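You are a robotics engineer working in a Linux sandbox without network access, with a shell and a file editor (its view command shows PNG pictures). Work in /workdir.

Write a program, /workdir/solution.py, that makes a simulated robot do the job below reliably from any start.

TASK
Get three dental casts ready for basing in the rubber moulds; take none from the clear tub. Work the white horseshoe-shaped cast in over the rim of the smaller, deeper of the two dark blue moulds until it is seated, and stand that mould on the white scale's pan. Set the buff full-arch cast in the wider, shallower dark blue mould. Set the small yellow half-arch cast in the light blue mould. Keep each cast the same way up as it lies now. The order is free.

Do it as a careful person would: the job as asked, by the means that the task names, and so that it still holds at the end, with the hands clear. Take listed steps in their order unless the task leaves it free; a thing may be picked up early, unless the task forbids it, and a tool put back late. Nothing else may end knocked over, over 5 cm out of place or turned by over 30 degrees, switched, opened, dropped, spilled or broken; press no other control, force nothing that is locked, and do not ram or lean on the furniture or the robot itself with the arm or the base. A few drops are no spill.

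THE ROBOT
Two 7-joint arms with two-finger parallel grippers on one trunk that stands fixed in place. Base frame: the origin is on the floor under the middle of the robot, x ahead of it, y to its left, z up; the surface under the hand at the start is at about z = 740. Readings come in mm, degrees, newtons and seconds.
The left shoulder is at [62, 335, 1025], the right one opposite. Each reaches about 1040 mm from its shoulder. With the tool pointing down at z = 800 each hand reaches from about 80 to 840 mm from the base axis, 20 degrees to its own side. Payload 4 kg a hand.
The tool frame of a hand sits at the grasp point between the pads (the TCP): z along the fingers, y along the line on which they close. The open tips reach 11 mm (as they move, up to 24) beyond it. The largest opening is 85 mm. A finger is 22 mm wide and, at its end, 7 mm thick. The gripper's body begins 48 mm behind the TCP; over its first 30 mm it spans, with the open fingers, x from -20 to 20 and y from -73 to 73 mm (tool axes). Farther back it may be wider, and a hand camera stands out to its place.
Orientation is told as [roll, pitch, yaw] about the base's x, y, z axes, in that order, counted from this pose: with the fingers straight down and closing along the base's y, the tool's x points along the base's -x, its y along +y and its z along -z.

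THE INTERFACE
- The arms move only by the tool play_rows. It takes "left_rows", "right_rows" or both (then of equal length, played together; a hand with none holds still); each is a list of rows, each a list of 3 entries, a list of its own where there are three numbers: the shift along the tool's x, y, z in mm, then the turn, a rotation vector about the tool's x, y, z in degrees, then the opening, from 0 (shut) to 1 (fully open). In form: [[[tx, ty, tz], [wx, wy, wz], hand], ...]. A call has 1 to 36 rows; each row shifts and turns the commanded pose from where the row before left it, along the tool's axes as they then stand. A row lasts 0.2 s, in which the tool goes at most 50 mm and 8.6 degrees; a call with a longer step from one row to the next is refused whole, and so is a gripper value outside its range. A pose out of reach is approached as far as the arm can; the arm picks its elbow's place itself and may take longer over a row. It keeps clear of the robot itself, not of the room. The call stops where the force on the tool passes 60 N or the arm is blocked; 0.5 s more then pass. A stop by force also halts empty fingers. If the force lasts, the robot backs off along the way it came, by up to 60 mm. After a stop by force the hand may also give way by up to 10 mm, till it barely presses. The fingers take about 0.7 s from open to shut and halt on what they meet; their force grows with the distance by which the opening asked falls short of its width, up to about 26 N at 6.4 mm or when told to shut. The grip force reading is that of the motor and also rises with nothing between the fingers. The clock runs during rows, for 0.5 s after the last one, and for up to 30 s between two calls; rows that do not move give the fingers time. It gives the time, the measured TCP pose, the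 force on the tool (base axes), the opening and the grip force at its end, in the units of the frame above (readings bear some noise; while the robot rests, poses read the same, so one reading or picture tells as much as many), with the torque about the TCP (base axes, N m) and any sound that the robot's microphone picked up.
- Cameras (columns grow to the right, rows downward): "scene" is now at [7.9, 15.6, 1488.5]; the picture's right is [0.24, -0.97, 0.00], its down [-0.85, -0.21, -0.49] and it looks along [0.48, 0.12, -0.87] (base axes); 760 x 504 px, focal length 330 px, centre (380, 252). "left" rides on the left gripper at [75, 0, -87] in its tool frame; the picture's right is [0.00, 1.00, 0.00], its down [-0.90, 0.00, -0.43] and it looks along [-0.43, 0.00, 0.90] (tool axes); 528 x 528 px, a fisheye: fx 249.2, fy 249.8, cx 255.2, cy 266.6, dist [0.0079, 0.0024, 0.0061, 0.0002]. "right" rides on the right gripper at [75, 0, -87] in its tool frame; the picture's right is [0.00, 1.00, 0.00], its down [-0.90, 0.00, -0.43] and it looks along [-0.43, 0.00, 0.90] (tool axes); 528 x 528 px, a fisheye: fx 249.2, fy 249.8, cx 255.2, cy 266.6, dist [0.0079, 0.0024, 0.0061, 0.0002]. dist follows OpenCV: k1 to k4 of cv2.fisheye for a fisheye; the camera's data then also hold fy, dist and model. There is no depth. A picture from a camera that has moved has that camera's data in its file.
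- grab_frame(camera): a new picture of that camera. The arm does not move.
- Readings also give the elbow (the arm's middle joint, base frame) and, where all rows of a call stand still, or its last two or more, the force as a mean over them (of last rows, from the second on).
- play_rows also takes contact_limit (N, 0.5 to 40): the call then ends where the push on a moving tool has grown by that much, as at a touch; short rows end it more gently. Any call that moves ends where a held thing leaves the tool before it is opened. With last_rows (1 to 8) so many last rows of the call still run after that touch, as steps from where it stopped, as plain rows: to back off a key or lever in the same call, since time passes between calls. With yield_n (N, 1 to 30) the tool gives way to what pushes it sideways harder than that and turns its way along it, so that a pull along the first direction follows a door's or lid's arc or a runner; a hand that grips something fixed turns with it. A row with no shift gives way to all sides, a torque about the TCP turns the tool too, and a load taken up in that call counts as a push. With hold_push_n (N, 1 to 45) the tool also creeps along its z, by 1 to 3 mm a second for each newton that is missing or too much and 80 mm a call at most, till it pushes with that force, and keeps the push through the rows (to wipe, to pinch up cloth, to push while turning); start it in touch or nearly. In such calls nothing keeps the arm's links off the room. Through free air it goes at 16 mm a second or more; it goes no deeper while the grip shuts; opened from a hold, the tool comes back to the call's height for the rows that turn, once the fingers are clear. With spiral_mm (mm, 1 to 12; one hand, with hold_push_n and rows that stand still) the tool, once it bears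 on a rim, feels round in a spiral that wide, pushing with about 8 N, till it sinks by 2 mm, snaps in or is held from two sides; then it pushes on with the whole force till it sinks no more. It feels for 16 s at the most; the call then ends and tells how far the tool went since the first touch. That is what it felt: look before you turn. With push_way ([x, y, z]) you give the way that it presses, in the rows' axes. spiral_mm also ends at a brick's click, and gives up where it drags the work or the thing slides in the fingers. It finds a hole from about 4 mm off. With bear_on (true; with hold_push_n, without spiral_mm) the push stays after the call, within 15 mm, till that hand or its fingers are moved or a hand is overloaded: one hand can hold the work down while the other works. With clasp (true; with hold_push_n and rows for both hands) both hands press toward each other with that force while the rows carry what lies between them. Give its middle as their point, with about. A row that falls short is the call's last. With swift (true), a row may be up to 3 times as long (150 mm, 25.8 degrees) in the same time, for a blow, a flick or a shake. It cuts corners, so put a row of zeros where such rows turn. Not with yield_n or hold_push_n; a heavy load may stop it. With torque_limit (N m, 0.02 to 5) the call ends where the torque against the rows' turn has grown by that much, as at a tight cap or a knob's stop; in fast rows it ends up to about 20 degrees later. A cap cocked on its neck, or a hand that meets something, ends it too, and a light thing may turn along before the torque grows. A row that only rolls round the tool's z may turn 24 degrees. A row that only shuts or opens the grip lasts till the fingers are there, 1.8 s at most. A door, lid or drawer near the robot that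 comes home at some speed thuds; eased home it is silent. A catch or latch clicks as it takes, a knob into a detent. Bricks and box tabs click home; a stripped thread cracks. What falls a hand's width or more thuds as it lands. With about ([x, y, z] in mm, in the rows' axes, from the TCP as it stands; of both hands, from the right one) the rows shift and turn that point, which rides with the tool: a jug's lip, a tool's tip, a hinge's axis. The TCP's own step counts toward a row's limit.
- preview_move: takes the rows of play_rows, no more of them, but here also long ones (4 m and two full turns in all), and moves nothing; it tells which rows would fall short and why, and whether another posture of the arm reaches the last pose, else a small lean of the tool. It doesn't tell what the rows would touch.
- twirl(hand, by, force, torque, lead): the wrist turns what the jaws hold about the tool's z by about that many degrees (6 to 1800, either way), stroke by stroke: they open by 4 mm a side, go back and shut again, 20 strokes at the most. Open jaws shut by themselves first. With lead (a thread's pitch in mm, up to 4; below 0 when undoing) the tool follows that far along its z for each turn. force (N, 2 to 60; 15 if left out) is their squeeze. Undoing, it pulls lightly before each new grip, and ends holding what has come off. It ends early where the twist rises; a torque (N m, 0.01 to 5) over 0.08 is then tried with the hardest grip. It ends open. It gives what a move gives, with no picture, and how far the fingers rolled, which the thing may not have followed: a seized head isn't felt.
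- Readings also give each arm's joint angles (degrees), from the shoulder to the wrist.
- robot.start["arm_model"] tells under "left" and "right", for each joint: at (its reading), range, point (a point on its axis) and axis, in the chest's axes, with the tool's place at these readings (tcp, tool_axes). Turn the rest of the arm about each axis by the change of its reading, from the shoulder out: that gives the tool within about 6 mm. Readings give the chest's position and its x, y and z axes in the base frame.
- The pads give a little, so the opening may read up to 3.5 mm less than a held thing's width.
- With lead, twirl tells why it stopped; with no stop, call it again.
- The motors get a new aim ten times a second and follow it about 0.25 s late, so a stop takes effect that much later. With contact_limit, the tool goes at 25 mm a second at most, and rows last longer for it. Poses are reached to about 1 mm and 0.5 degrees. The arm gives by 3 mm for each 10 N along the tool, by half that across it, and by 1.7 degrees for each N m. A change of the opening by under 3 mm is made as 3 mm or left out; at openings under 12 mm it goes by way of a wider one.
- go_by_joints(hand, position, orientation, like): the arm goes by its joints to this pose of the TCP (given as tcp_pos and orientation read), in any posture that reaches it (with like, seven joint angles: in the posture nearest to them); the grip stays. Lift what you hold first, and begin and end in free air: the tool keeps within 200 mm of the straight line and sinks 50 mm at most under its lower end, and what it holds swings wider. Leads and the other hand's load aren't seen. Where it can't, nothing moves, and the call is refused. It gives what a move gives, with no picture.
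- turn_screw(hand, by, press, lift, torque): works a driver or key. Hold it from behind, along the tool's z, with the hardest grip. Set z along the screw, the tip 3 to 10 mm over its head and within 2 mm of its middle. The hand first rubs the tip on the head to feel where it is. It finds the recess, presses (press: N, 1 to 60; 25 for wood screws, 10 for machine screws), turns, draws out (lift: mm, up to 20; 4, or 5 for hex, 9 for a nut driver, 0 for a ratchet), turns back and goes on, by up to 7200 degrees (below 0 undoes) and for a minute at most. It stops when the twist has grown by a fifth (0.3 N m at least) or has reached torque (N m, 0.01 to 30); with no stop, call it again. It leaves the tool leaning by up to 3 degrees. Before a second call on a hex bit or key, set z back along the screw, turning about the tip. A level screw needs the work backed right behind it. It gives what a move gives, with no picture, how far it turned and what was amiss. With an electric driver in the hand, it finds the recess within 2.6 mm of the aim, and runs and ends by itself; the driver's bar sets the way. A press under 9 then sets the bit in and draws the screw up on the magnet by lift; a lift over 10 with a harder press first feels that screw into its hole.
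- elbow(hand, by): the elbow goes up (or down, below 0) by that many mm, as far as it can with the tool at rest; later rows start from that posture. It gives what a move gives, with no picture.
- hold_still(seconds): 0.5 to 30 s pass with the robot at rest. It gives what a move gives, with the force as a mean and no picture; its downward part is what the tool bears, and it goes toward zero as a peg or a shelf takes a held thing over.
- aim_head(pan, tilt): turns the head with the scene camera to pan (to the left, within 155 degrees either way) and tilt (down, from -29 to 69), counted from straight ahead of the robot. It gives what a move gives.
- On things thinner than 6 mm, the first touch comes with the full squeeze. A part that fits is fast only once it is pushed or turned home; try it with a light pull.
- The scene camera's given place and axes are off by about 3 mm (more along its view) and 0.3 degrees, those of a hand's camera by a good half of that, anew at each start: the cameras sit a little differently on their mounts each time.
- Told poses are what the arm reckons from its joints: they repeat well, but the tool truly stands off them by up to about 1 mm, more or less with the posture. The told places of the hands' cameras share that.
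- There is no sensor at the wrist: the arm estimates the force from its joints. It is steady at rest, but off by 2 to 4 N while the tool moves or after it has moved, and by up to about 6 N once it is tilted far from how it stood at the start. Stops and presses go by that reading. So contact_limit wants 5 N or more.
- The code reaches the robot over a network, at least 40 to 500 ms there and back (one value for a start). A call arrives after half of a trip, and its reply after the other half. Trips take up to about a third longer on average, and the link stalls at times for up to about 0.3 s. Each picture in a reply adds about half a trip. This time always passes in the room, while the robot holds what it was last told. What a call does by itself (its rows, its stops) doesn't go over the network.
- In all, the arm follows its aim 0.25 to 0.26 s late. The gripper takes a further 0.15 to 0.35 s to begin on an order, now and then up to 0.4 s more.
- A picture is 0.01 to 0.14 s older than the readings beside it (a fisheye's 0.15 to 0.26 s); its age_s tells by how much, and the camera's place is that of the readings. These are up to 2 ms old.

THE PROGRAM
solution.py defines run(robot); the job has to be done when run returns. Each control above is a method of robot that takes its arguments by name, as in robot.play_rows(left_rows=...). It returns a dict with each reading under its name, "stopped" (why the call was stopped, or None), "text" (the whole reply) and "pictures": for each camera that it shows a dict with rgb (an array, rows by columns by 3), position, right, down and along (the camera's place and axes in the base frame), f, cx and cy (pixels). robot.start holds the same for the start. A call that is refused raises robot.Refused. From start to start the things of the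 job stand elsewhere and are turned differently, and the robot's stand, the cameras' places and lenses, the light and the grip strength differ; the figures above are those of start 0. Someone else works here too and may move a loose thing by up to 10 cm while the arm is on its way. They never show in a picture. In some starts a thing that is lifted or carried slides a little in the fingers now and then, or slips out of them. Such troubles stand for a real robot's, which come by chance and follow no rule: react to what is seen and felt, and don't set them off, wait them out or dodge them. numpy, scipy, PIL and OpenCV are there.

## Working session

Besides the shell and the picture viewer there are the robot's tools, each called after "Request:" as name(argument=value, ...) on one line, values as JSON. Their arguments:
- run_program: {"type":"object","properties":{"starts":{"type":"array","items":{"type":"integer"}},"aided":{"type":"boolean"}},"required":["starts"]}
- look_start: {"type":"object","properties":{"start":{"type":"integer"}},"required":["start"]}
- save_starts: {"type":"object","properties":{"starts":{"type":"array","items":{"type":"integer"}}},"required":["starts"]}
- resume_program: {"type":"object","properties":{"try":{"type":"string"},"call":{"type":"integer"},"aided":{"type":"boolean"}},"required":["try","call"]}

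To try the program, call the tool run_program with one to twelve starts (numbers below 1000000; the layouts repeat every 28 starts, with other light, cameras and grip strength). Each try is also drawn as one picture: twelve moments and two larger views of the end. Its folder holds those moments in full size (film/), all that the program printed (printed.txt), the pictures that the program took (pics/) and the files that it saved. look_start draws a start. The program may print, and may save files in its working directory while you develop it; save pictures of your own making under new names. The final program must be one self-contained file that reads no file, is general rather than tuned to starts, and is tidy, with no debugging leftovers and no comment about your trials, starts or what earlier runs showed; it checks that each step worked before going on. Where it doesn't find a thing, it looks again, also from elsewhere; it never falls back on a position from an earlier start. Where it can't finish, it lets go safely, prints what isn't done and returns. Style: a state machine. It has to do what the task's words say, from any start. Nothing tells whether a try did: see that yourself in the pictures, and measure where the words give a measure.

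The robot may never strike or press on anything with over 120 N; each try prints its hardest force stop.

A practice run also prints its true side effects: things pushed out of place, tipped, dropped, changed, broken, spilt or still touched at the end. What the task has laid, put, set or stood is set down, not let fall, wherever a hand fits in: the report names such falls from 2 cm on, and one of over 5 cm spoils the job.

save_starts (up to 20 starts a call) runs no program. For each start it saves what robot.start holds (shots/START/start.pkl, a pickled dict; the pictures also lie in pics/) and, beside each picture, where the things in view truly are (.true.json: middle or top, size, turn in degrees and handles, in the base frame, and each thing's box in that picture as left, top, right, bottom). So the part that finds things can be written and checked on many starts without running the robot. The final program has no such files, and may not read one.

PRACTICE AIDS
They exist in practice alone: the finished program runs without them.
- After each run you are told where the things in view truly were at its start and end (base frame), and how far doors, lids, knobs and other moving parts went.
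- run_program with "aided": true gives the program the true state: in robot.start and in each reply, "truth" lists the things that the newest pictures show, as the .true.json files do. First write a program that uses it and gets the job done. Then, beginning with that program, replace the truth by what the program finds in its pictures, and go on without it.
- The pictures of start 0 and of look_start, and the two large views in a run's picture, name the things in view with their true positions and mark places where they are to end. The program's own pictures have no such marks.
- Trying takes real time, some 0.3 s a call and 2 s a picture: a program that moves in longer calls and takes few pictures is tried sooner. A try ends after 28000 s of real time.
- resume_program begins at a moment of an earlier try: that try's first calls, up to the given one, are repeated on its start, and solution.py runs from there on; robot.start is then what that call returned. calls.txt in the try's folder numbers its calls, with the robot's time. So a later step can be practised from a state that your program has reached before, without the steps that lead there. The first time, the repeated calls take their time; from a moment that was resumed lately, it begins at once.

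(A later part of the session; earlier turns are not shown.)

View /workdir/view/a.png

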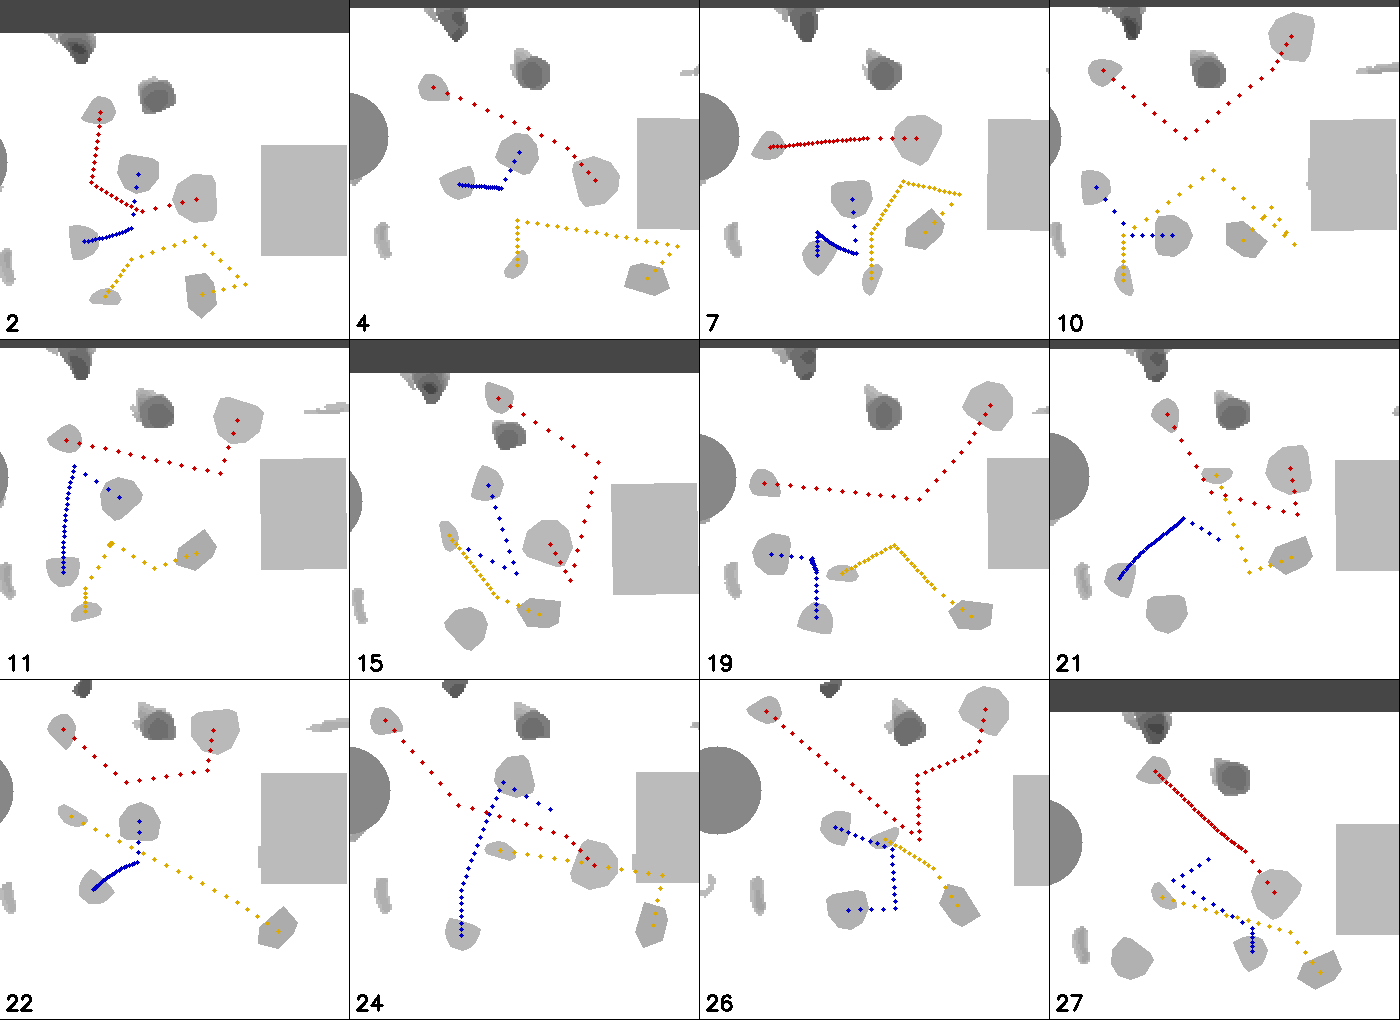

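Request:
run_program(starts=[368,370,371,374,376,379,380,383,385,391], aided=true)

```text
start 368: the program ran to its end; ended at 295 s after 151 calls; force stops 0; side effects: none; picture: runs/050_start368/film.png
truly, at the start (base frame, mm): white lower cast middle [572.0, 239.0, 752.0], turned -69.0 degrees; medium base former middle [636.0, 120.0, 754.0], turned 64.0 degrees; kitchen scale pan top [608.0, -200.0, 758.0], turned -90.0 degrees; buff upper cast middle [763.0, 292.0, 754.0], turned -80.0 degrees; large base former middle [578.0, -37.0, 750.0], turned 14.0 degrees; numbered yellow part cast middle [407.0, 123.0, 751.0], turned 49.0 degrees; small base former middle [378.0, -133.0, 756.0], turned 97.0 degrees; white cast scrap middle [592.0, 456.0, 767.0], turned -66.0 degrees; hollow printed model middle [456.0, 393.0, 754.0], turned -90.0 degrees; yellow cast scrap middle [645.0, 424.0, 778.0], turned -130.0 degrees; yellow cast scrap middle [628.0, 445.0, 774.0], turned -121.0 degrees; blue impression tray middle [651.0, 471.0, 782.0], turned 139.0 degrees; buff cast scrap middle [624.0, 467.0, 765.0], turned -144.0 degrees; yellow cast scrap middle [641.0, 494.0, 784.0], turned -157.0 degrees; yellow upper cast middle [635.0, 433.0, 757.0], turned 33.0 degrees; yellow cast scrap middle [622.0, 494.0, 772.0], turned -146.0 degrees
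truly, at the end (base frame, mm): white lower cast middle [608.0, -201.0, 773.0], turned 101.0 degrees; medium base former middle [607.0, -201.0, 772.0], turned 105.0 degrees; kitchen scale pan top [608.0, -200.0, 758.0], turned -90.0 degrees; buff upper cast middle [575.0, -38.0, 758.0], turned -177.0 degrees; large base former middle [578.0, -37.0, 750.0], turned 14.0 degrees; numbered yellow part cast middle [381.0, -136.0, 755.0], turned 163.0 degrees; small base former middle [378.0, -133.0, 756.0], turned 97.0 degrees; hollow printed model middle [456.0, 393.0, 754.0], turned -90.0 degrees; printed arch model middle [488.0, 512.0, 751.0], turned -90.0 degrees; collet ring middle [488.0, 644.0, 753.0], turned to 0.0 degrees (shut 0.0, open 60.0); handpiece middle [484.0, 648.0, 753.0], turned 53.0 degrees; white cast scrap middle [592.0, 456.0, 767.0], turned -66.0 degrees; kitchen scale tare button middle [504.0, -255.0, 759.0], slid to -0.0 (shut 0.0, open 2.0); yellow cast scrap middle [622.0, 494.0, 772.0], turned -146.0 degrees; yellow cast scrap middle [628.0, 445.0, 774.0], turned -121.0 degrees; yellow cast scrap middle [641.0, 494.0, 784.0], turned -157.0 degrees
truly, parts that move: collet ring turns from 0 (shut) to 60 (open) degrees: 0 at the start, 0 to 0 on the way, 0 at the end; kitchen scale tare button slides from 0 (shut) to 2 (open) mm: -0 at the start, -0 to -0 on the way, -0 at the end
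Setback: the left arm was stopped: stopped in row 5 (left hand): the held thing left the tool; the commanded pose is now the measured one
Setback: the left arm was stopped: stopped in row 3 (left hand): the held thing left the tool; the commanded pose is now the measured one
Done: the three casts are in their moulds, and the deep mould stands on the scale.

start 370: the program ran to its end; ended at 262 s after 127 calls; force stops 0; side effects: none; picture: runs/050_start370/film.png
truly, at the start (base frame, mm): white lower cast middle [602.0, 245.0, 752.0], turned -34.0 degrees; medium base former middle [401.0, 262.0, 754.0], turned -177.0 degrees; kitchen scale pan top [608.0, -250.0, 758.0], turned -90.0 degrees; buff upper cast middle [761.0, 264.0, 754.0], turned 179.0 degrees; large base former middle [592.0, -62.0, 750.0], turned -6.0 degrees; numbered yellow part cast middle [454.0, 118.0, 751.0], turned 130.0 degrees; small base former middle [397.0, -201.0, 756.0], turned 15.0 degrees; kitchen scale middle [590.0, -250.0, 749.0], turned -90.0 degrees; hollow printed model middle [456.0, 343.0, 754.0], turned -90.0 degrees; kitchen scale tare button middle [504.0, -305.0, 759.0], slid to -0.0 (shut 0.0, open 2.0); white cast scrap middle [592.0, 406.0, 767.0], turned -66.0 degrees; yellow cast scrap middle [628.0, 395.0, 774.0], turned -121.0 degrees; yellow cast scrap middle [645.0, 374.0, 778.0], turned -130.0 degrees; blue impression tray middle [651.0, 421.0, 782.0], turned 139.0 degrees; printed arch model middle [488.0, 462.0, 751.0], turned -90.0 degrees; buff cast scrap middle [623.0, 417.0, 765.0], turned -144.0 degrees
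truly, at the end (base frame, mm): white lower cast middle [608.0, -248.0, 773.0], turned -57.0 degrees; medium base former middle [606.0, -249.0, 772.0], turned -55.0 degrees; kitchen scale pan top [608.0, -250.0, 758.0], turned -90.0 degrees; buff upper cast middle [591.0, -57.0, 758.0], turned 64.0 degrees; large base former middle [592.0, -62.0, 750.0], turned -6.0 degrees; numbered yellow part cast middle [391.0, -207.0, 755.0], turned 87.0 degrees; small base former middle [397.0, -201.0, 756.0], turned 16.0 degrees; printed arch model middle [488.0, 462.0, 751.0], turned -90.0 degrees; hollow printed model middle [456.0, 343.0, 754.0], turned -90.0 degrees; handpiece middle [484.0, 598.0, 753.0], turned 53.0 degrees; collet ring middle [488.0, 594.0, 753.0], turned to 0.0 degrees (shut 0.0, open 60.0); kitchen scale tare button middle [504.0, -305.0, 759.0], slid to -0.0 (shut 0.0, open 2.0); white cast scrap middle [592.0, 406.0, 767.0], turned -66.0 degrees; yellow cast scrap middle [622.0, 444.0, 772.0], turned -146.0 degrees; yellow cast scrap middle [641.0, 444.0, 784.0], turned -157.0 degrees; yellow cast scrap middle [628.0, 395.0, 774.0], turned -121.0 degrees
truly, parts that move: kitchen scale tare button slides from 0 (shut) to 2 (open) mm: -0 at the start, -0 to -0 on the way, -0 at the end; collet ring turns from 0 (shut) to 60 (open) degrees: 0 at the start, 0 to 0 on the way, 0 at the end
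Done: the three casts are in their moulds, and the deep mould stands on the scale.

start 371: the program ran to its end; ended at 479 s after 229 calls; force stops 0; side effects: none; picture: runs/050_start371/film.png
truly, at the start (base frame, mm): white lower cast middle [428.0, 223.0, 752.0], turned 145.0 degrees; medium base former middle [539.0, 154.0, 754.0], turned -86.0 degrees; kitchen scale pan top [608.0, -200.0, 758.0], turned -90.0 degrees; buff upper cast middle [643.0, 318.0, 754.0], turned 156.0 degrees; large base former middle [665.0, 29.0, 750.0], turned 152.0 degrees; numbered yellow part cast middle [381.0, 115.0, 751.0], turned -115.0 degrees; small base former middle [479.0, 8.0, 756.0], turned -25.0 degrees; hollow printed model middle [456.0, 393.0, 754.0], turned -90.0 degrees; white cast scrap middle [592.0, 456.0, 767.0], turned -66.0 degrees; yellow cast scrap middle [645.0, 424.0, 778.0], turned -130.0 degrees; yellow cast scrap middle [628.0, 445.0, 774.0], turned -121.0 degrees; blue impression tray middle [651.0, 471.0, 782.0], turned 139.0 degrees; yellow upper cast middle [635.0, 433.0, 757.0], turned 33.0 degrees; buff cast scrap middle [624.0, 467.0, 765.0], turned -144.0 degrees; printed arch model middle [488.0, 512.0, 751.0], turned -90.0 degrees; kitchen scale tare button middle [504.0, -255.0, 759.0], slid to -0.0 (shut 0.0, open 2.0)
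truly, at the end (base frame, mm): white lower cast middle [608.0, -194.0, 773.0], turned -77.0 degrees; medium base former middle [608.0, -194.0, 772.0], turned -73.0 degrees; kitchen scale pan top [608.0, -200.0, 758.0], turned -90.0 degrees; buff upper cast middle [663.0, 26.0, 758.0], turned -18.0 degrees; large base former middle [665.0, 29.0, 750.0], turned 152.0 degrees; numbered yellow part cast middle [474.0, 10.0, 755.0], turned 48.0 degrees; small base former middle [480.0, 8.0, 756.0], turned -25.0 degrees; hollow printed model middle [456.0, 393.0, 754.0], turned -90.0 degrees; printed arch model middle [488.0, 512.0, 751.0], turned -90.0 degrees; collet ring middle [488.0, 644.0, 753.0], turned to 0.0 degrees (shut 0.0, open 60.0); handpiece middle [484.0, 648.0, 753.0], turned 53.0 degrees; white cast scrap middle [592.0, 456.0, 767.0], turned -66.0 degrees; kitchen scale tare button middle [504.0, -255.0, 759.0], slid to -0.0 (shut 0.0, open 2.0); yellow cast scrap middle [622.0, 494.0, 772.0], turned -146.0 degrees; yellow cast scrap middle [628.0, 445.0, 774.0], turned -121.0 degrees; yellow cast scrap middle [641.0, 494.0, 784.0], turned -157.0 degrees
truly, parts that move: kitchen scale tare button slides from 0 (shut) to 2 (open) mm: -0 at the start, -0 to -0 on the way, -0 at the end; collet ring turns from 0 (shut) to 60 (open) degrees: 0 at the start, 0 to 0 on the way, 0 at the end
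Setback: the left arm was stopped: stopped in row 5 (left hand): the held thing left the tool; the commanded pose is now the measured one
Setback: the left arm was stopped: stopped in row 7 (left hand): the held thing left the tool; the commanded pose is now the measured one
Setback: the left arm was stopped: stopped in row 4 (left hand): the held thing left the tool; the commanded pose is now the measured one
Setback: the left arm was stopped: stopped in row 18 (left hand): the held thing left the tool; the commanded pose is now the measured one
Setback: the right arm was stopped: stopped in row 7 (right hand): the held thing left the tool; the commanded pose is now the measured one
Done: the three casts are in their moulds, and the deep mould stands on the scale.

start 374: the program ran to its end; ended at 239 s after 109 calls; force stops 0; side effects: none; picture: runs/050_start374/film.png
truly, at the start (base frame, mm): white lower cast middle [564.0, 365.0, 752.0], turned 3.0 degrees; medium base former middle [467.0, 209.0, 754.0], turned -1.0 degrees; kitchen scale pan top [608.0, -150.0, 758.0], turned -90.0 degrees; buff upper cast middle [797.0, 350.0, 754.0], turned -37.0 degrees; large base former middle [865.0, -23.0, 750.0], turned 170.0 degrees; numbered yellow part cast middle [375.0, 310.0, 751.0], turned -81.0 degrees; small base former middle [455.0, 67.0, 756.0], turned -104.0 degrees; hollow printed model middle [456.0, 443.0, 754.0], turned -90.0 degrees; kitchen scale tare button middle [504.0, -205.0, 759.0], slid to -0.0 (shut 0.0, open 2.0); kitchen scale middle [590.0, -150.0, 749.0], turned -90.0 degrees; white cast scrap middle [592.0, 506.0, 767.0], turned -66.0 degrees; yellow cast scrap middle [645.0, 474.0, 778.0], turned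 -130.0 degrees; printed arch model middle [488.0, 562.0, 751.0], turned -90.0 degrees; yellow cast scrap middle [627.0, 496.0, 774.0], turned -121.0 degrees; blue impression tray middle [651.0, 522.0, 782.0], turned 139.0 degrees; yellow upper cast middle [635.0, 483.0, 757.0], turned 33.0 degrees
truly, at the end (base frame, mm): white lower cast middle [602.0, -146.0, 773.0], turned 119.0 degrees; medium base former middle [605.0, -145.0, 772.0], turned 119.0 degrees; kitchen scale pan top [608.0, -150.0, 758.0], turned -90.0 degrees; buff upper cast middle [865.0, -24.0, 758.0], turned -99.0 degrees; large base former middle [865.0, -23.0, 750.0], turned 170.0 degrees; numbered yellow part cast middle [455.0, 70.0, 755.0], turned -31.0 degrees; small base former middle [455.0, 67.0, 756.0], turned -104.0 degrees; hollow printed model middle [456.0, 443.0, 754.0], turned -90.0 degrees; printed arch model middle [488.0, 562.0, 751.0], turned -90.0 degrees; white cast scrap middle [592.0, 506.0, 767.0], turned -66.0 degrees; collet ring middle [488.0, 694.0, 753.0], turned to 0.0 degrees (shut 0.0, open 60.0); handpiece middle [484.0, 698.0, 753.0], turned 53.0 degrees; yellow cast scrap middle [627.0, 496.0, 774.0], turned -121.0 degrees; yellow cast scrap middle [622.0, 544.0, 772.0], turned -146.0 degrees; blue impression tray middle [651.0, 522.0, 782.0], turned 139.0 degrees; yellow cast scrap middle [641.0, 545.0, 784.0], turned -157.0 degrees
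truly, parts that move: kitchen scale tare button slides from 0 (shut) to 2 (open) mm: -0 at the start, -0 to -0 on the way, -0 at the end; collet ring turns from 0 (shut) to 60 (open) degrees: 0 at the start, 0 to 0 on the way, 0 at the end
Done: the three casts are in their moulds, and the deep mould stands on the scale.

start 376: the program ran to its end; ended at 237 s after 124 calls; force stops 0; side effects: none; picture: runs/050_start376/film.png
truly, at the start (base frame, mm): white lower cast middle [610.0, 173.0, 752.0], turned -57.0 degrees; medium base former middle [415.0, 121.0, 754.0], turned 38.0 degrees; kitchen scale pan top [608.0, -250.0, 758.0], turned -90.0 degrees; buff upper cast middle [821.0, 383.0, 754.0], turned 77.0 degrees; large base former middle [412.0, -67.0, 750.0], turned -103.0 degrees; numbered yellow part cast middle [667.0, 7.0, 751.0], turned 110.0 degrees; small base former middle [535.0, -66.0, 756.0], turned 135.0 degrees; hollow printed model middle [456.0, 343.0, 754.0], turned -90.0 degrees; white cast scrap middle [592.0, 406.0, 767.0], turned -66.0 degrees; yellow cast scrap middle [645.0, 374.0, 778.0], turned -130.0 degrees; yellow cast scrap middle [628.0, 395.0, 774.0], turned -121.0 degrees; blue impression tray middle [651.0, 421.0, 782.0], turned 139.0 degrees; yellow upper cast middle [635.0, 383.0, 757.0], turned 33.0 degrees; printed arch model middle [488.0, 462.0, 751.0], turned -90.0 degrees; yellow cast scrap middle [622.0, 444.0, 772.0], turned -146.0 degrees; yellow cast scrap middle [641.0, 444.0, 784.0], turned -157.0 degrees
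truly, at the end (base frame, mm): white lower cast middle [611.0, -251.0, 773.0], turned -56.0 degrees; medium base former middle [610.0, -251.0, 772.0], turned -60.0 degrees; kitchen scale pan top [608.0, -250.0, 758.0], turned -90.0 degrees; buff upper cast middle [421.0, -63.0, 758.0], turned -71.0 degrees; large base former middle [412.0, -67.0, 750.0], turned -103.0 degrees; numbered yellow part cast middle [542.0, -68.0, 755.0], turned -152.0 degrees; small base former middle [535.0, -66.0, 756.0], turned 135.0 degrees; printed arch model middle [488.0, 462.0, 751.0], turned -90.0 degrees; hollow printed model middle [456.0, 343.0, 754.0], turned -90.0 degrees; handpiece middle [484.0, 598.0, 753.0], turned 53.0 degrees; collet ring middle [488.0, 594.0, 753.0], turned to 0.0 degrees (shut 0.0, open 60.0); kitchen scale tare button middle [504.0, -305.0, 759.0], slid to -0.0 (shut 0.0, open 2.0); white cast scrap middle [592.0, 406.0, 767.0], turned -66.0 degrees; pink wax rod middle [528.0, 628.0, 742.0], turned -141.0 degrees; yellow cast scrap middle [622.0, 444.0, 772.0], turned -146.0 degrees; yellow cast scrap middle [641.0, 444.0, 784.0], turned -157.0 degrees
truly, parts that move: kitchen scale tare button slides from 0 (shut) to 2 (open) mm: -0 at the start, -0 to -0 on the way, -0 at the end; collet ring turns from 0 (shut) to 60 (open) degrees: 0 at the start, 0 to 0 on the way, 0 at the end
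Done: the three casts are in their moulds, and the deep mould stands on the scale.

start 379: the program ran to its end; ended at 423 s after 209 calls; force stops 0; side effects: none; picture: runs/050_start379/film.png
truly, at the start (base frame, mm): white lower cast middle [650.0, 181.0, 752.0], turned -20.0 degrees; medium base former middle [368.0, 219.0, 754.0], turned 45.0 degrees; kitchen scale pan top [558.0, -150.0, 758.0], turned -90.0 degrees; large base former middle [538.0, 57.0, 750.0], turned 70.0 degrees; numbered yellow part cast middle [549.0, 259.0, 751.0], turned 98.0 degrees; small base former middle [395.0, 77.0, 756.0], turned -71.0 degrees; kitchen scale middle [540.0, -150.0, 749.0], turned -90.0 degrees; kitchen scale tare button middle [454.0, -205.0, 759.0], slid to -0.0 (shut 0.0, open 2.0); yellow cast scrap middle [595.0, 474.0, 778.0], turned -130.0 degrees; yellow cast scrap middle [577.0, 496.0, 774.0], turned -121.0 degrees; white cast scrap middle [542.0, 506.0, 767.0], turned -66.0 degrees; blue impression tray middle [601.0, 522.0, 782.0], turned 139.0 degrees; hollow printed model middle [406.0, 443.0, 754.0], turned -90.0 degrees; yellow cast scrap middle [591.0, 545.0, 784.0], turned -157.0 degrees; buff cast scrap middle [573.0, 517.0, 765.0], turned -144.0 degrees; yellow upper cast middle [585.0, 483.0, 757.0], turned 33.0 degrees
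truly, at the end (base frame, mm): white lower cast middle [558.0, -152.0, 773.0], turned -150.0 degrees; medium base former middle [557.0, -150.0, 772.0], turned -150.0 degrees; kitchen scale pan top [558.0, -150.0, 758.0], turned -90.0 degrees; buff upper cast middle [535.0, 57.0, 758.0], turned -102.0 degrees; large base former middle [538.0, 57.0, 750.0], turned 70.0 degrees; numbered yellow part cast middle [390.0, 77.0, 755.0], turned -5.0 degrees; small base former middle [396.0, 76.0, 756.0], turned -70.0 degrees; hollow printed model middle [406.0, 443.0, 754.0], turned -90.0 degrees; printed arch model middle [438.0, 562.0, 751.0], turned -90.0 degrees; white cast scrap middle [542.0, 506.0, 767.0], turned -66.0 degrees; yellow cast scrap middle [577.0, 496.0, 774.0], turned -121.0 degrees; yellow cast scrap middle [572.0, 544.0, 772.0], turned -146.0 degrees; blue impression tray middle [601.0, 522.0, 782.0], turned 139.0 degrees; yellow cast scrap middle [595.0, 474.0, 778.0], turned -130.0 degrees; yellow cast scrap middle [591.0, 545.0, 784.0], turned -157.0 degrees; yellow upper cast middle [585.0, 483.0, 757.0], turned 33.0 degrees
truly, parts that move: kitchen scale tare button slides from 0 (shut) to 2 (open) mm: -0 at the start, -0 to -0 on the way, -0 at the end; collet ring turns from 0 (shut) to 60 (open) degrees: 0 at the start, 0 to 0 on the way, 0 at the end
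Setback: the left arm was stopped: stopped in row 5 (left hand): the held thing left the tool; the commanded pose is now the measured one
Setback: the left arm was stopped: stopped in row 13 (left hand): the held thing left the tool; the commanded pose is now the measured one
Done: the three casts are in their moulds, and the deep mould stands on the scale.

start 380: the program ran to its end; ended at 276 s after 123 calls; force stops 0; side effects: none; picture: runs/050_start380/film.png
truly, at the start (base frame, mm): white lower cast middle [683.0, 274.0, 752.0], turned -59.0 degrees; medium base former middle [377.0, 283.0, 754.0], turned -88.0 degrees; kitchen scale pan top [608.0, -150.0, 758.0], turned -90.0 degrees; buff upper cast middle [468.0, 280.0, 754.0], turned -15.0 degrees; large base former middle [668.0, 77.0, 750.0], turned -92.0 degrees; numbered yellow part cast middle [450.0, 140.0, 751.0], turned 136.0 degrees; small base former middle [457.0, 4.0, 756.0], turned -164.0 degrees; hollow printed model middle [456.0, 443.0, 754.0], turned -90.0 degrees; white cast scrap middle [592.0, 506.0, 767.0], turned -66.0 degrees; yellow cast scrap middle [628.0, 495.0, 774.0], turned -121.0 degrees; yellow cast scrap middle [645.0, 474.0, 778.0], turned -130.0 degrees; printed arch model middle [488.0, 562.0, 751.0], turned -90.0 degrees; blue impression tray middle [651.0, 521.0, 782.0], turned 139.0 degrees; yellow cast scrap middle [641.0, 544.0, 784.0], turned -157.0 degrees; buff cast scrap middle [624.0, 517.0, 765.0], turned -144.0 degrees; yellow cast scrap middle [622.0, 544.0, 772.0], turned -146.0 degrees
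truly, at the end (base frame, mm): white lower cast middle [607.0, -153.0, 773.0], turned 103.0 degrees; medium base former middle [610.0, -153.0, 772.0], turned 103.0 degrees; kitchen scale pan top [608.0, -150.0, 758.0], turned -90.0 degrees; buff upper cast middle [673.0, 77.0, 758.0], turned -23.0 degrees; large base former middle [668.0, 77.0, 750.0], turned -92.0 degrees; numbered yellow part cast middle [461.0, 10.0, 755.0], turned -90.0 degrees; small base former middle [457.0, 4.0, 756.0], turned -164.0 degrees; hollow printed model middle [456.0, 443.0, 754.0], turned -90.0 degrees; printed arch model middle [488.0, 562.0, 751.0], turned -90.0 degrees; white cast scrap middle [592.0, 506.0, 767.0], turned -66.0 degrees; collet ring middle [488.0, 694.0, 753.0], turned to 0.0 degrees (shut 0.0, open 60.0); handpiece middle [484.0, 698.0, 753.0], turned 53.0 degrees; yellow cast scrap middle [628.0, 495.0, 774.0], turned -121.0 degrees; yellow cast scrap middle [622.0, 544.0, 772.0], turned -146.0 degrees; blue impression tray middle [651.0, 521.0, 782.0], turned 139.0 degrees; yellow cast scrap middle [641.0, 544.0, 784.0], turned -157.0 degrees
truly, parts that move: collet ring turns from 0 (shut) to 60 (open) degrees: 0 at the start, 0 to 0 on the way, 0 at the end; kitchen scale tare button slides from 0 (shut) to 2 (open) mm: -0 at the start, -0 to -0 on the way, -0 at the end
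Done: the three casts are in their moulds, and the deep mould stands on the scale.

start 383: the program ran to its end; ended at 543 s after 274 calls; force stops 0; side effects: none; picture: runs/050_start383/film.png
truly, at the start (base frame, mm): white lower cast middle [382.0, 226.0, 752.0], turned 78.0 degrees; medium base former middle [511.0, 316.0, 754.0], turned 173.0 degrees; kitchen scale pan top [608.0, -200.0, 758.0], turned -90.0 degrees; buff upper cast middle [652.0, 327.0, 754.0], turned -86.0 degrees; large base former middle [811.0, -124.0, 750.0], turned 59.0 degrees; numbered yellow part cast middle [472.0, 172.0, 751.0], turned 172.0 degrees; small base former middle [388.0, -87.0, 756.0], turned -71.0 degrees; hollow printed model middle [456.0, 393.0, 754.0], turned -90.0 degrees; yellow cast scrap middle [645.0, 424.0, 778.0], turned -130.0 degrees; white cast scrap middle [592.0, 456.0, 767.0], turned -66.0 degrees; yellow cast scrap middle [628.0, 445.0, 774.0], turned -121.0 degrees; blue impression tray middle [651.0, 471.0, 782.0], turned 139.0 degrees; yellow upper cast middle [635.0, 433.0, 757.0], turned 33.0 degrees; buff cast scrap middle [624.0, 467.0, 765.0], turned -144.0 degrees; yellow cast scrap middle [641.0, 494.0, 784.0], turned -157.0 degrees; yellow cast scrap middle [622.0, 494.0, 772.0], turned -146.0 degrees
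truly, at the end (base frame, mm): white lower cast middle [607.0, -206.0, 773.0], turned 134.0 degrees; medium base former middle [609.0, -204.0, 772.0], turned 135.0 degrees; kitchen scale pan top [608.0, -200.0, 758.0], turned -90.0 degrees; buff upper cast middle [804.0, -119.0, 758.0], turned -114.0 degrees; large base former middle [811.0, -124.0, 750.0], turned 59.0 degrees; numbered yellow part cast middle [382.0, -84.0, 755.0], turned -4.0 degrees; small base former middle [388.0, -87.0, 756.0], turned -71.0 degrees; hollow printed model middle [456.0, 393.0, 754.0], turned -90.0 degrees; printed arch model middle [488.0, 512.0, 751.0], turned -90.0 degrees; collet ring middle [488.0, 644.0, 753.0], turned to 0.0 degrees (shut 0.0, open 60.0); handpiece middle [484.0, 648.0, 753.0], turned 53.0 degrees; white cast scrap middle [592.0, 456.0, 767.0], turned -66.0 degrees; kitchen scale tare button middle [504.0, -255.0, 759.0], slid to -0.0 (shut 0.0, open 2.0); yellow cast scrap middle [622.0, 494.0, 772.0], turned -146.0 degrees; yellow cast scrap middle [628.0, 445.0, 774.0], turned -121.0 degrees; yellow cast scrap middle [641.0, 494.0, 784.0], turned -157.0 degrees
truly, parts that move: collet ring turns from 0 (shut) to 60 (open) degrees: 0 at the start, 0 to 0 on the way, 0 at the end; kitchen scale tare button slides from 0 (shut) to 2 (open) mm: -0 at the start, -0 to -0 on the way, -0 at the end
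Setback: the left arm was stopped: stopped in row 7 (left hand): the held thing left the tool; the commanded pose is now the measured one
Setback: the right arm was stopped: stopped in row 7 (right hand): the held thing left the tool; the commanded pose is now the measured one
Setback: the left arm was stopped: stopped in row 7 (left hand): the held thing left the tool; the commanded pose is now the measured one
Setback: the left arm was stopped: stopped in row 7 (left hand): the held thing left the tool; the commanded pose is now the measured one
Setback: the left arm was stopped: stopped in row 5 (left hand): the held thing left the tool; the commanded pose is now the measured one
Setback: the deep mould is not where the hand left it
Done: the three casts are in their moulds, and the deep mould stands on the scale.

start 385: the program ran to its end; ended at 243 s after 126 calls; force stops 0; side effects: none; picture: runs/050_start385/film.png
truly, at the start (base frame, mm): white lower cast middle [461.0, 320.0, 752.0], turned 169.0 degrees; medium base former middle [391.0, 226.0, 754.0], turned -86.0 degrees; kitchen scale pan top [608.0, -200.0, 758.0], turned -90.0 degrees; buff upper cast middle [792.0, 224.0, 754.0], turned -118.0 degrees; large base former middle [679.0, -16.0, 750.0], turned -172.0 degrees; numbered yellow part cast middle [669.0, 126.0, 751.0], turned -2.0 degrees; small base former middle [511.0, -26.0, 756.0], turned -46.0 degrees; hollow printed model middle [456.0, 393.0, 754.0], turned -90.0 degrees; yellow cast scrap middle [645.0, 424.0, 778.0], turned -130.0 degrees; white cast scrap middle [592.0, 456.0, 767.0], turned -66.0 degrees; yellow cast scrap middle [628.0, 445.0, 774.0], turned -121.0 degrees; kitchen scale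 middle [590.0, -200.0, 749.0], turned -90.0 degrees; blue impression tray middle [651.0, 471.0, 782.0], turned 139.0 degrees; yellow upper cast middle [635.0, 433.0, 757.0], turned 33.0 degrees; buff cast scrap middle [624.0, 467.0, 765.0], turned -144.0 degrees; yellow cast scrap middle [641.0, 494.0, 784.0], turned -157.0 degrees
truly, at the end (base frame, mm): white lower cast middle [602.0, -198.0, 773.0], turned 118.0 degrees; medium base former middle [605.0, -197.0, 772.0], turned 118.0 degrees; kitchen scale pan top [608.0, -200.0, 758.0], turned -90.0 degrees; buff upper cast middle [680.0, -21.0, 758.0], turned -105.0 degrees; large base former middle [679.0, -16.0, 750.0], turned -172.0 degrees; numbered yellow part cast middle [505.0, -25.0, 755.0], turned 23.0 degrees; small base former middle [511.0, -26.0, 756.0], turned -46.0 degrees; hollow printed model middle [456.0, 393.0, 754.0], turned -90.0 degrees; printed arch model middle [488.0, 512.0, 751.0], turned -90.0 degrees; collet ring middle [488.0, 644.0, 753.0], turned to 0.0 degrees (shut 0.0, open 60.0); handpiece middle [484.0, 648.0, 753.0], turned 53.0 degrees; white cast scrap middle [592.0, 456.0, 767.0], turned -66.0 degrees; kitchen scale tare button middle [504.0, -255.0, 759.0], slid to -0.0 (shut 0.0, open 2.0); yellow cast scrap middle [622.0, 494.0, 772.0], turned -146.0 degrees; yellow cast scrap middle [628.0, 445.0, 774.0], turned -121.0 degrees; yellow cast scrap middle [641.0, 494.0, 784.0], turned -157.0 degrees
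truly, parts that move: collet ring turns from 0 (shut) to 60 (open) degrees: 0 at the start, 0 to 0 on the way, 0 at the end; kitchen scale tare button slides from 0 (shut) to 2 (open) mm: -0 at the start, -0 to -0 on the way, -0 at the end
Done: the three casts are in their moulds, and the deep mould stands on the scale.

start 391: the program ran to its end; ended at 237 s after 123 calls; force stops 0; side effects: none; picture: runs/050_start391/film.png
truly, at the start (base frame, mm): white lower cast middle [397.0, 54.0, 752.0], turned 26.0 degrees; medium base former middle [378.0, 299.0, 754.0], turned -127.0 degrees; kitchen scale pan top [558.0, -200.0, 758.0], turned -90.0 degrees; buff upper cast middle [754.0, 246.0, 754.0], turned 152.0 degrees; large base former middle [517.0, 12.0, 750.0], turned 141.0 degrees; numbered yellow part cast middle [504.0, 233.0, 751.0], turned -55.0 degrees; small base former middle [361.0, -83.0, 756.0], turned -43.0 degrees; kitchen scale middle [540.0, -200.0, 749.0], turned -90.0 degrees; kitchen scale tare button middle [454.0, -255.0, 759.0], slid to -0.0 (shut 0.0, open 2.0); hollow printed model middle [406.0, 393.0, 754.0], turned -90.0 degrees; white cast scrap middle [542.0, 456.0, 767.0], turned -66.0 degrees; yellow cast scrap middle [595.0, 424.0, 778.0], turned -130.0 degrees; yellow cast scrap middle [578.0, 445.0, 774.0], turned -121.0 degrees; blue impression tray middle [601.0, 471.0, 782.0], turned 139.0 degrees; buff cast scrap middle [574.0, 467.0, 765.0], turned -144.0 degrees; yellow upper cast middle [585.0, 433.0, 757.0], turned 33.0 degrees
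truly, at the end (base frame, mm): white lower cast middle [563.0, -202.0, 773.0], turned -76.0 degrees; medium base former middle [560.0, -202.0, 772.0], turned -77.0 degrees; kitchen scale pan top [558.0, -200.0, 758.0], turned -90.0 degrees; buff upper cast middle [517.0, 10.0, 758.0], turned -29.0 degrees; large base former middle [517.0, 12.0, 750.0], turned 141.0 degrees; numbered yellow part cast middle [358.0, -81.0, 755.0], turned 28.0 degrees; small base former middle [363.0, -82.0, 756.0], turned -41.0 degrees; hollow printed model middle [406.0, 393.0, 754.0], turned -90.0 degrees; printed arch model middle [438.0, 512.0, 751.0], turned -90.0 degrees; white cast scrap middle [542.0, 456.0, 767.0], turned -66.0 degrees; collet ring middle [438.0, 644.0, 753.0], turned to 0.0 degrees (shut 0.0, open 60.0); handpiece middle [434.0, 648.0, 753.0], turned 53.0 degrees; yellow cast scrap middle [572.0, 494.0, 772.0], turned -146.0 degrees; yellow cast scrap middle [578.0, 445.0, 774.0], turned -121.0 degrees; yellow cast scrap middle [591.0, 494.0, 784.0], turned -157.0 degrees; blue impression tray middle [601.0, 471.0, 782.0], turned 139.0 degrees
truly, parts that move: kitchen scale tare button slides from 0 (shut) to 2 (open) mm: -0 at the start, -0 to -0 on the way, -0 at the end; collet ring turns from 0 (shut) to 60 (open) degrees: 0 at the start, 0 to 0 on the way, 0 at the end
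Done: the three casts are in their moulds, and the deep mould stands on the scale.
```

```bash
cd /workdir && for s in 368 371 379 383; do echo == $s; grep -E "plan |shut|!!|^grasp" runs/050_start$s/log.txt | sed -E 's/ +plan [a-z]+ [a-z]+ //; s/ cost.*-> / > /; s/ \[.*//; s/^grasp ([0-9]+).*/g\1/; s/ +shut/w/; s/.*stopped in (row [0-9]+).*/!!LOST \1/' | tr '\n' ' ' | sed -E 's/(yellow cast:|buff cast:|white cast:|deep mould:)/\n\1/g' | cut -c1-170; echo; done
```

```text
== 368

yellow cast: left tilt 0 dir 0/2 > light blue mould g20 w 33.3 30.9 
buff cast: left tilt 10 dir -14/14 > wide mould g37 w 59.5 30.7 !!LOST row 5 
buff cast: left tilt 18 dir 22/13 > wide mould g63 w 51.2 30.9 
white cast: left tilt 0 dir 0/14 > deep mould g80 w 61.1 31.2 !!LOST row 3 
deep mould: right tilt 10 dir 90/10 > scale g123 w 74.2 30.5 

== 371

yellow cast: right tilt 0 dir 0/2 > light blue mould g20 w 32.9 24.4 
buff cast: left tilt 0 dir 22/13 > wide mould g38 w 51.6 24.6 !!LOST row 5 
buff cast: left tilt 10 dir 22/13 > wide mould g64 w 50.9 24.7 
white cast: left tilt 0 dir 0/14 > deep mould g81 w 61.2 24.7 !!LOST row 7 
white cast: left tilt 10 dir 0/14 > deep mould g107 w 60.4 25.3 !!LOST row 4 
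white cast: left tilt 0 dir 0/14 > deep mould g134 w 61.6 25.1 !!LOST row 18 
white cast: right tilt 10 dir 0/14 > deep mould g161 w 60.4 24.9 !!LOST row 7 
deep mould: left tilt 18 dir 90/10 > scale g201 w 74.4 24.8 

== 379

yellow cast: left tilt 0 dir 0/2 > light blue mould g20 w 33.2 27.7 
buff cast: left tilt 25 dir 22/13 > wide mould 
white cast: left tilt 0 dir 90/2 > None g37 w 32.0 28.4 
buff cast: left tilt 25 dir 22/13 > wide mould 
deep mould: right tilt 0 dir 90/10 > None g53 
buff cast: left tilt 25 dir 22/13 > wide mould 
white cast: left tilt 0 dir 0/14 > deep mould g69 w 61.2 27.7 
buff cast: left tilt 25 dir 22/13 > wide mould 
deep mould: left tilt 0 dir 90/10 > scale g95 w 74.4 28.3 
buff cast: left tilt 25 dir 22/13 > wide mould g110 w 50.8 27.4 !!LOST row 5 
buff cast: left tilt 30 dir 22/13 > wide mould g136 w 50.4 27.5 !!LOST row 13 
buff cast: right tilt 0 dir 87/12 > None   !! lying 115 g163 w 54.0 27.3 
buff cast: left tilt 0 dir -14/14 > wide mould g179 w 59.6 27.5 

== 383

yellow cast: left tilt 0 dir 0/2 > light blue mould g20 w 33.3 27.8 
buff cast: left tilt 18 dir 42/2 > None g37 w 55.6 27.8 !!LOST row 7 
buff cast: right tilt 30 dir 22/13 > wide mould g64 w 51.5 27.6 !!LOST row 7 
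buff cast: right tilt 25 dir 22/2 > wide mould g91 w 55.9 27.4 
white cast: left tilt 0 dir 0/14 > deep mould g109 w 61.1 28.0 !!LOST row 7 
white cast: left tilt 0 dir 0/14 > deep mould g135 w 61.1 28.4 !!LOST row 7 
white cast: left tilt 0 dir 0/14 > deep mould g162 w 61.1 27.8 !!LOST row 5 
deep mould: left tilt 0 dir 90/10 > None g188   !! Setback('the deep mould is not where the hand left it') 
white cast: left tilt 0 dir 0/14 > deep mould g220 w 60.8 28.2 
deep mould: left tilt 10 dir 90/10 > scale g246 w 74.4 27.7 
```

```bash
cd /workdir && awk '/^survey 16[0-9]|^survey 17/{f=1} f{print} /^grasp 220/{exit}' runs/050_start383/log.txt | cut -c1-190; python3 dev/hands.py 050_start383 170 222 250
```

```text
survey 169 t 355
    study whit:4 buff:1 yell:1 deep:2 wide:2 ligh:3 scal:3 tub [668.0, 468.0]
    plan white cast deep mould: left tilt 0 dir 90/10 cost 15.6 -> None [620.0, 20.0, 740.0, -150.0] cpu 1.3
approach 185 t 379
    see 188 deep mould  [510.9, 315.8, 740.0, 173.5] 0.67 err [-0.1, -0.2, 0.0, 0.5] tilt 0
grasp 188 t 394 w 84.8 j [9, 37, 11, 104, -10, 40, 15]
    feel 9 left 0.77 F [1.1, 0.6, 1.3] w 84.8 
    see 192 deep mould  [508.7, 314.7, 740.0, -175.2] 0.43 err [-3.3, -1.3, 0.0, 11.8] tilt 0
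carry 193 t 401 w 65.3 j [8, 37, 11, 104, -11, 40, 15]
    see 195 deep mould HAND [623.8, 6.5, 783.8, -112.3] 0.0 err [112.8, -308.5, 43.8, 74.7] tilt 0
lower 195 t 405
    feel 7 left 11.57 F [-1.1, -0.3, 4.1] w 59.5 touch
refind 199 t 413
    see 200 deep mould  [595.9, 31.4, 740.0, 80.9] 0.0 err [84.9, -283.6, 0.0, -92.1] tilt 0
  !! Setback('the deep mould is not where the hand left it')
recover 200 t 413 w 82.4 j [38, 59, 22, 58, -20, 66, -48]
survey 201 t 414
    study whit:3 buff:2 yell:0 deep:1 wide:2 ligh:3 scal:3 tub [666.0, 470.0]
    plan white cast white cast: left tilt 0 dir 0/14 cost 16.4 -> deep mould [511.0, 312.0, 743.0, 173.0] cpu 1.3
approach 217 t 440
    see 220 white cast  [450.3, 228.0, 740.0, 65.6] 0.51 err [1.3, -0.0, 0.0, -0.4] tilt 0
grasp 220 t 454 w 82.4 j [26, 31, 17, 115, -15, 36, 25]
surveys at [3, 47, 74, 118, 145, 171, 203, 260]
```

View /workdir/view/a.png

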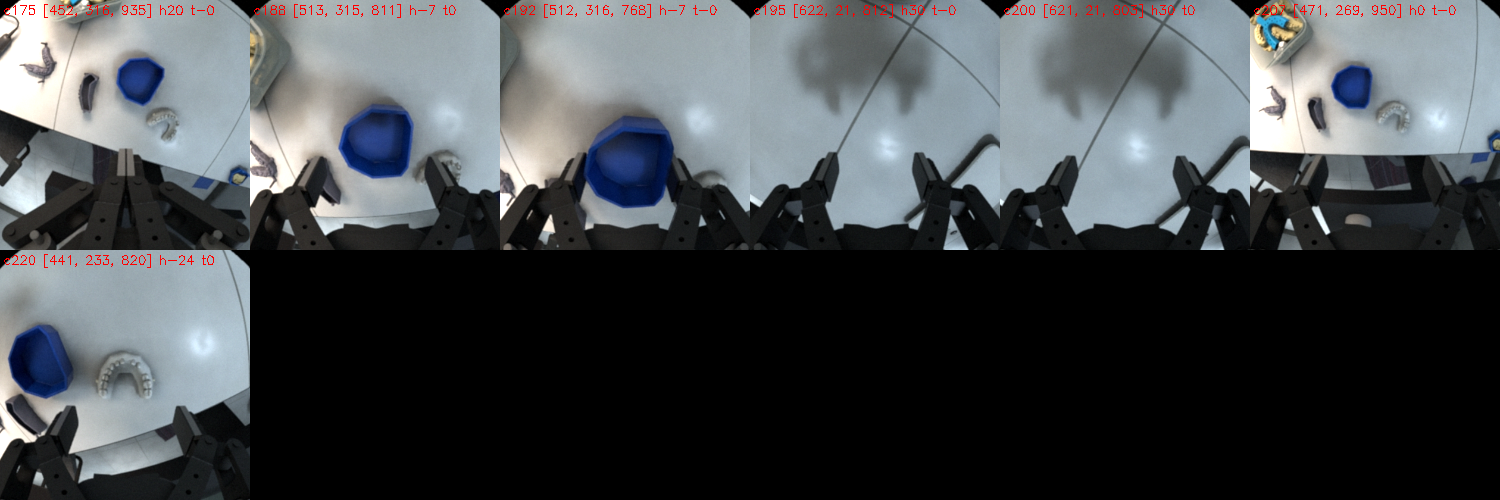

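```bash
cd /workdir && grep -n "STOP" runs/050_start383/log.txt | tail -2 | cut -c1-150; for f in runs/050_start{370,376,379,380,385,391}/log.txt; do echo == $f; awk '/plan white cast deep mould/{f=1} f&&/^grasp/{g=1} g{print} g&&/^refind/{getline; print; exit}' $f | sed -E 's/ j \[.*//; s/deep mould//' | grep -v "^lower\|^refind\|^grasp\|feel 9" | cut -c1-130; done; grep -n "def follow" -A32 src/c_vision.py
```

```text
81:   STOP 141 stopped in row 7 (left hand): the held thing left the tool; the commanded pose is now the 
93:   STOP 167 stopped in row 5 (left hand): the held thing left the tool; the commanded pose is now the 
== runs/050_start370/log.txt
    see 60   [401.3, 259.6, 740.0, -164.8] 0.42 err [0.3, -2.4, 0.0, 12.2] tilt 0
carry 61 t 141 w 65.7
    see 63  HAND [560.1, 102.1, 773.9, -6.0] 0.35 err [-1.9, 4.1, 6.9, 24.0] tilt 2
    feel 7 left 32.57 F [-1.4, -0.1, -0.2] w 64.8 touch
    see 68   [561.2, 99.8, 740.0, -30.7] 0.62 err [-1.8, 0.8, 0.0, -0.7] tilt 0
== runs/050_start376/log.txt
    see 58   [414.5, 123.1, 740.0, 37.5] 0.36 err [-1.5, 4.1, 0.0, 0.5] tilt 0
carry 59 t 130 w 65.6
    see 61  HAND [623.0, 44.5, 775.6, -127.6] 0.5 err [3.0, 4.5, -8.4, -8.6] tilt 0
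    feel 7 left 10.17 F [-1.3, 0.2, 1.7] w 65.6 touch
    see 66   [618.3, 36.4, 740.0, -114.6] 0.41 err [0.3, 1.4, 0.0, -2.6] tilt 0
== runs/050_start379/log.txt
    see 57   [367.5, 222.3, 740.0, 48.4] 0.41 err [-1.5, 4.3, 0.0, 4.4] tilt 0
carry 58 t 125 w 64.0
    feel 7 left 17.97 F [-1.4, -0.4, 0.5] w 56.0 touch
    see 65   [660.4, 19.3, 740.0, -28.0] 0.56 err [1.4, -1.7, 0.0, -0.0] tilt 0
== runs/050_start380/log.txt
    see 58   [380.1, 283.8, 740.0, -89.6] 0.35 err [3.1, 0.8, 0.0, -1.6] tilt 0
carry 59 t 149 w 65.1
    feel 7 left 17.39 F [1.9, 1.6, 1.8] w 65.1 touch
    see 66   [560.2, 201.0, 740.0, -119.5] 0.55 err [0.2, 1.0, 0.0, 0.5] tilt 0
== runs/050_start385/log.txt
    see 59   [387.6, 223.4, 740.0, -77.1] 0.44 err [-1.4, -2.6, 0.0, 8.9] tilt 0
carry 60 t 127 w 63.6
    feel 7 left 17.87 F [2.7, 0.8, -0.4] w 63.6 touch
    see 67   [539.0, 118.4, 740.0, -29.5] 0.6 err [-2.0, -1.6, 0.0, -0.5] tilt 0
== runs/050_start391/log.txt
    see 58   [379.3, 293.3, 740.0, -124.4] 0.39 err [1.3, -5.7, 0.0, 2.6] tilt 0
carry 59 t 129 w 65.3
    feel 7 left 15.79 F [1.3, -1.3, 1.4] w 65.3 touch
    see 66   [580.5, 139.5, 740.0, 29.1] 0.52 err [3.5, 0.5, 0.0, 0.1] tilt 0
183:def follow(shape, before, start, after, guess):
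184-    """Tracks a load by its own fine detail from one photo to a later one. Gives its pose and a likeness up to 1."""
185-    body = shape.silhouette or shape
186-    points = at_height(box_points([(-shape.radius, shape.radius)] * 2, 1.0), 0.8 * shape.height)
187-
188-    def detail(photo):
189-        light = np.log(photo.rgb.mean(2) + 1)
190-        return np.tanh((cv2.GaussianBlur(light, (0, 0), 0.9) - cv2.GaussianBlur(light, (0, 0), 2.5)) / 0.03)
191-
192-    def sample(image, photo, pose):
193-        pixels = project(photo.pic, shape.placed(pose, points)).astype(np.float32)
194-        return cv2.remap(image, pixels[None], None, cv2.INTER_LINEAR)[0]
195-
196-    def likeness(pose):
197-        seen = sample(field, after, pose) * on_body
198-        return float(pattern @ seen / (np.linalg.norm(pattern) * np.linalg.norm(seen) + 1e-6))
199-
200-    covered = np.max([before.cover(body.placed(start)[part]) for part, _ in body.parts], 0)
201-    on_body = sample(covered & before.clear, before, start) == 255
202-    pattern, field = sample(detail(before), before, start) * on_body, detail(after)
203-    pose = max((climb(likeness, raised(guess, dz), [1.0, 1.0, 1.0, 2.0]) for dz in (0, -4, -8)), key=likeness)
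204-    ray = after.ray(raised(pose, 0.8 * shape.height))
205-    pose = max((climb(likeness, pose + dz * ray, [0.25, 0.25, 0.0, 0.5], 1) for dz in range(-5, 6)), key=likeness)
206-    return pose, likeness(pose)
207-
208-
209-def legibility(cast, photo, pose):
210-    """What speaks for the cast being right way up, as a score: fine dark strokes where its teeth or number belong."""
211-    ends = cast.placed(pose, cast.marks)
212-    patch = Patch(photo, ends.mean(0), ends[0, 2], 22, 2.0)
213-    strokes = cv2.morphologyEx(patch.blur(np.log(patch.rgb.mean(2)), 0.45), cv2.MORPH_BLACKHAT, np.ones((9, 9)))
214-    strip = cv2.line(np.zeros_like(patch.clear), *patch.pixels(ends).round().astype(int).tolist(), 1, 9) * patch.clear
215-    return float(np.clip(7 * (strokes[strip > 0].mean() - 0.042), -0.2, 0.12)) if strip.sum() > 100 else 0.0
```

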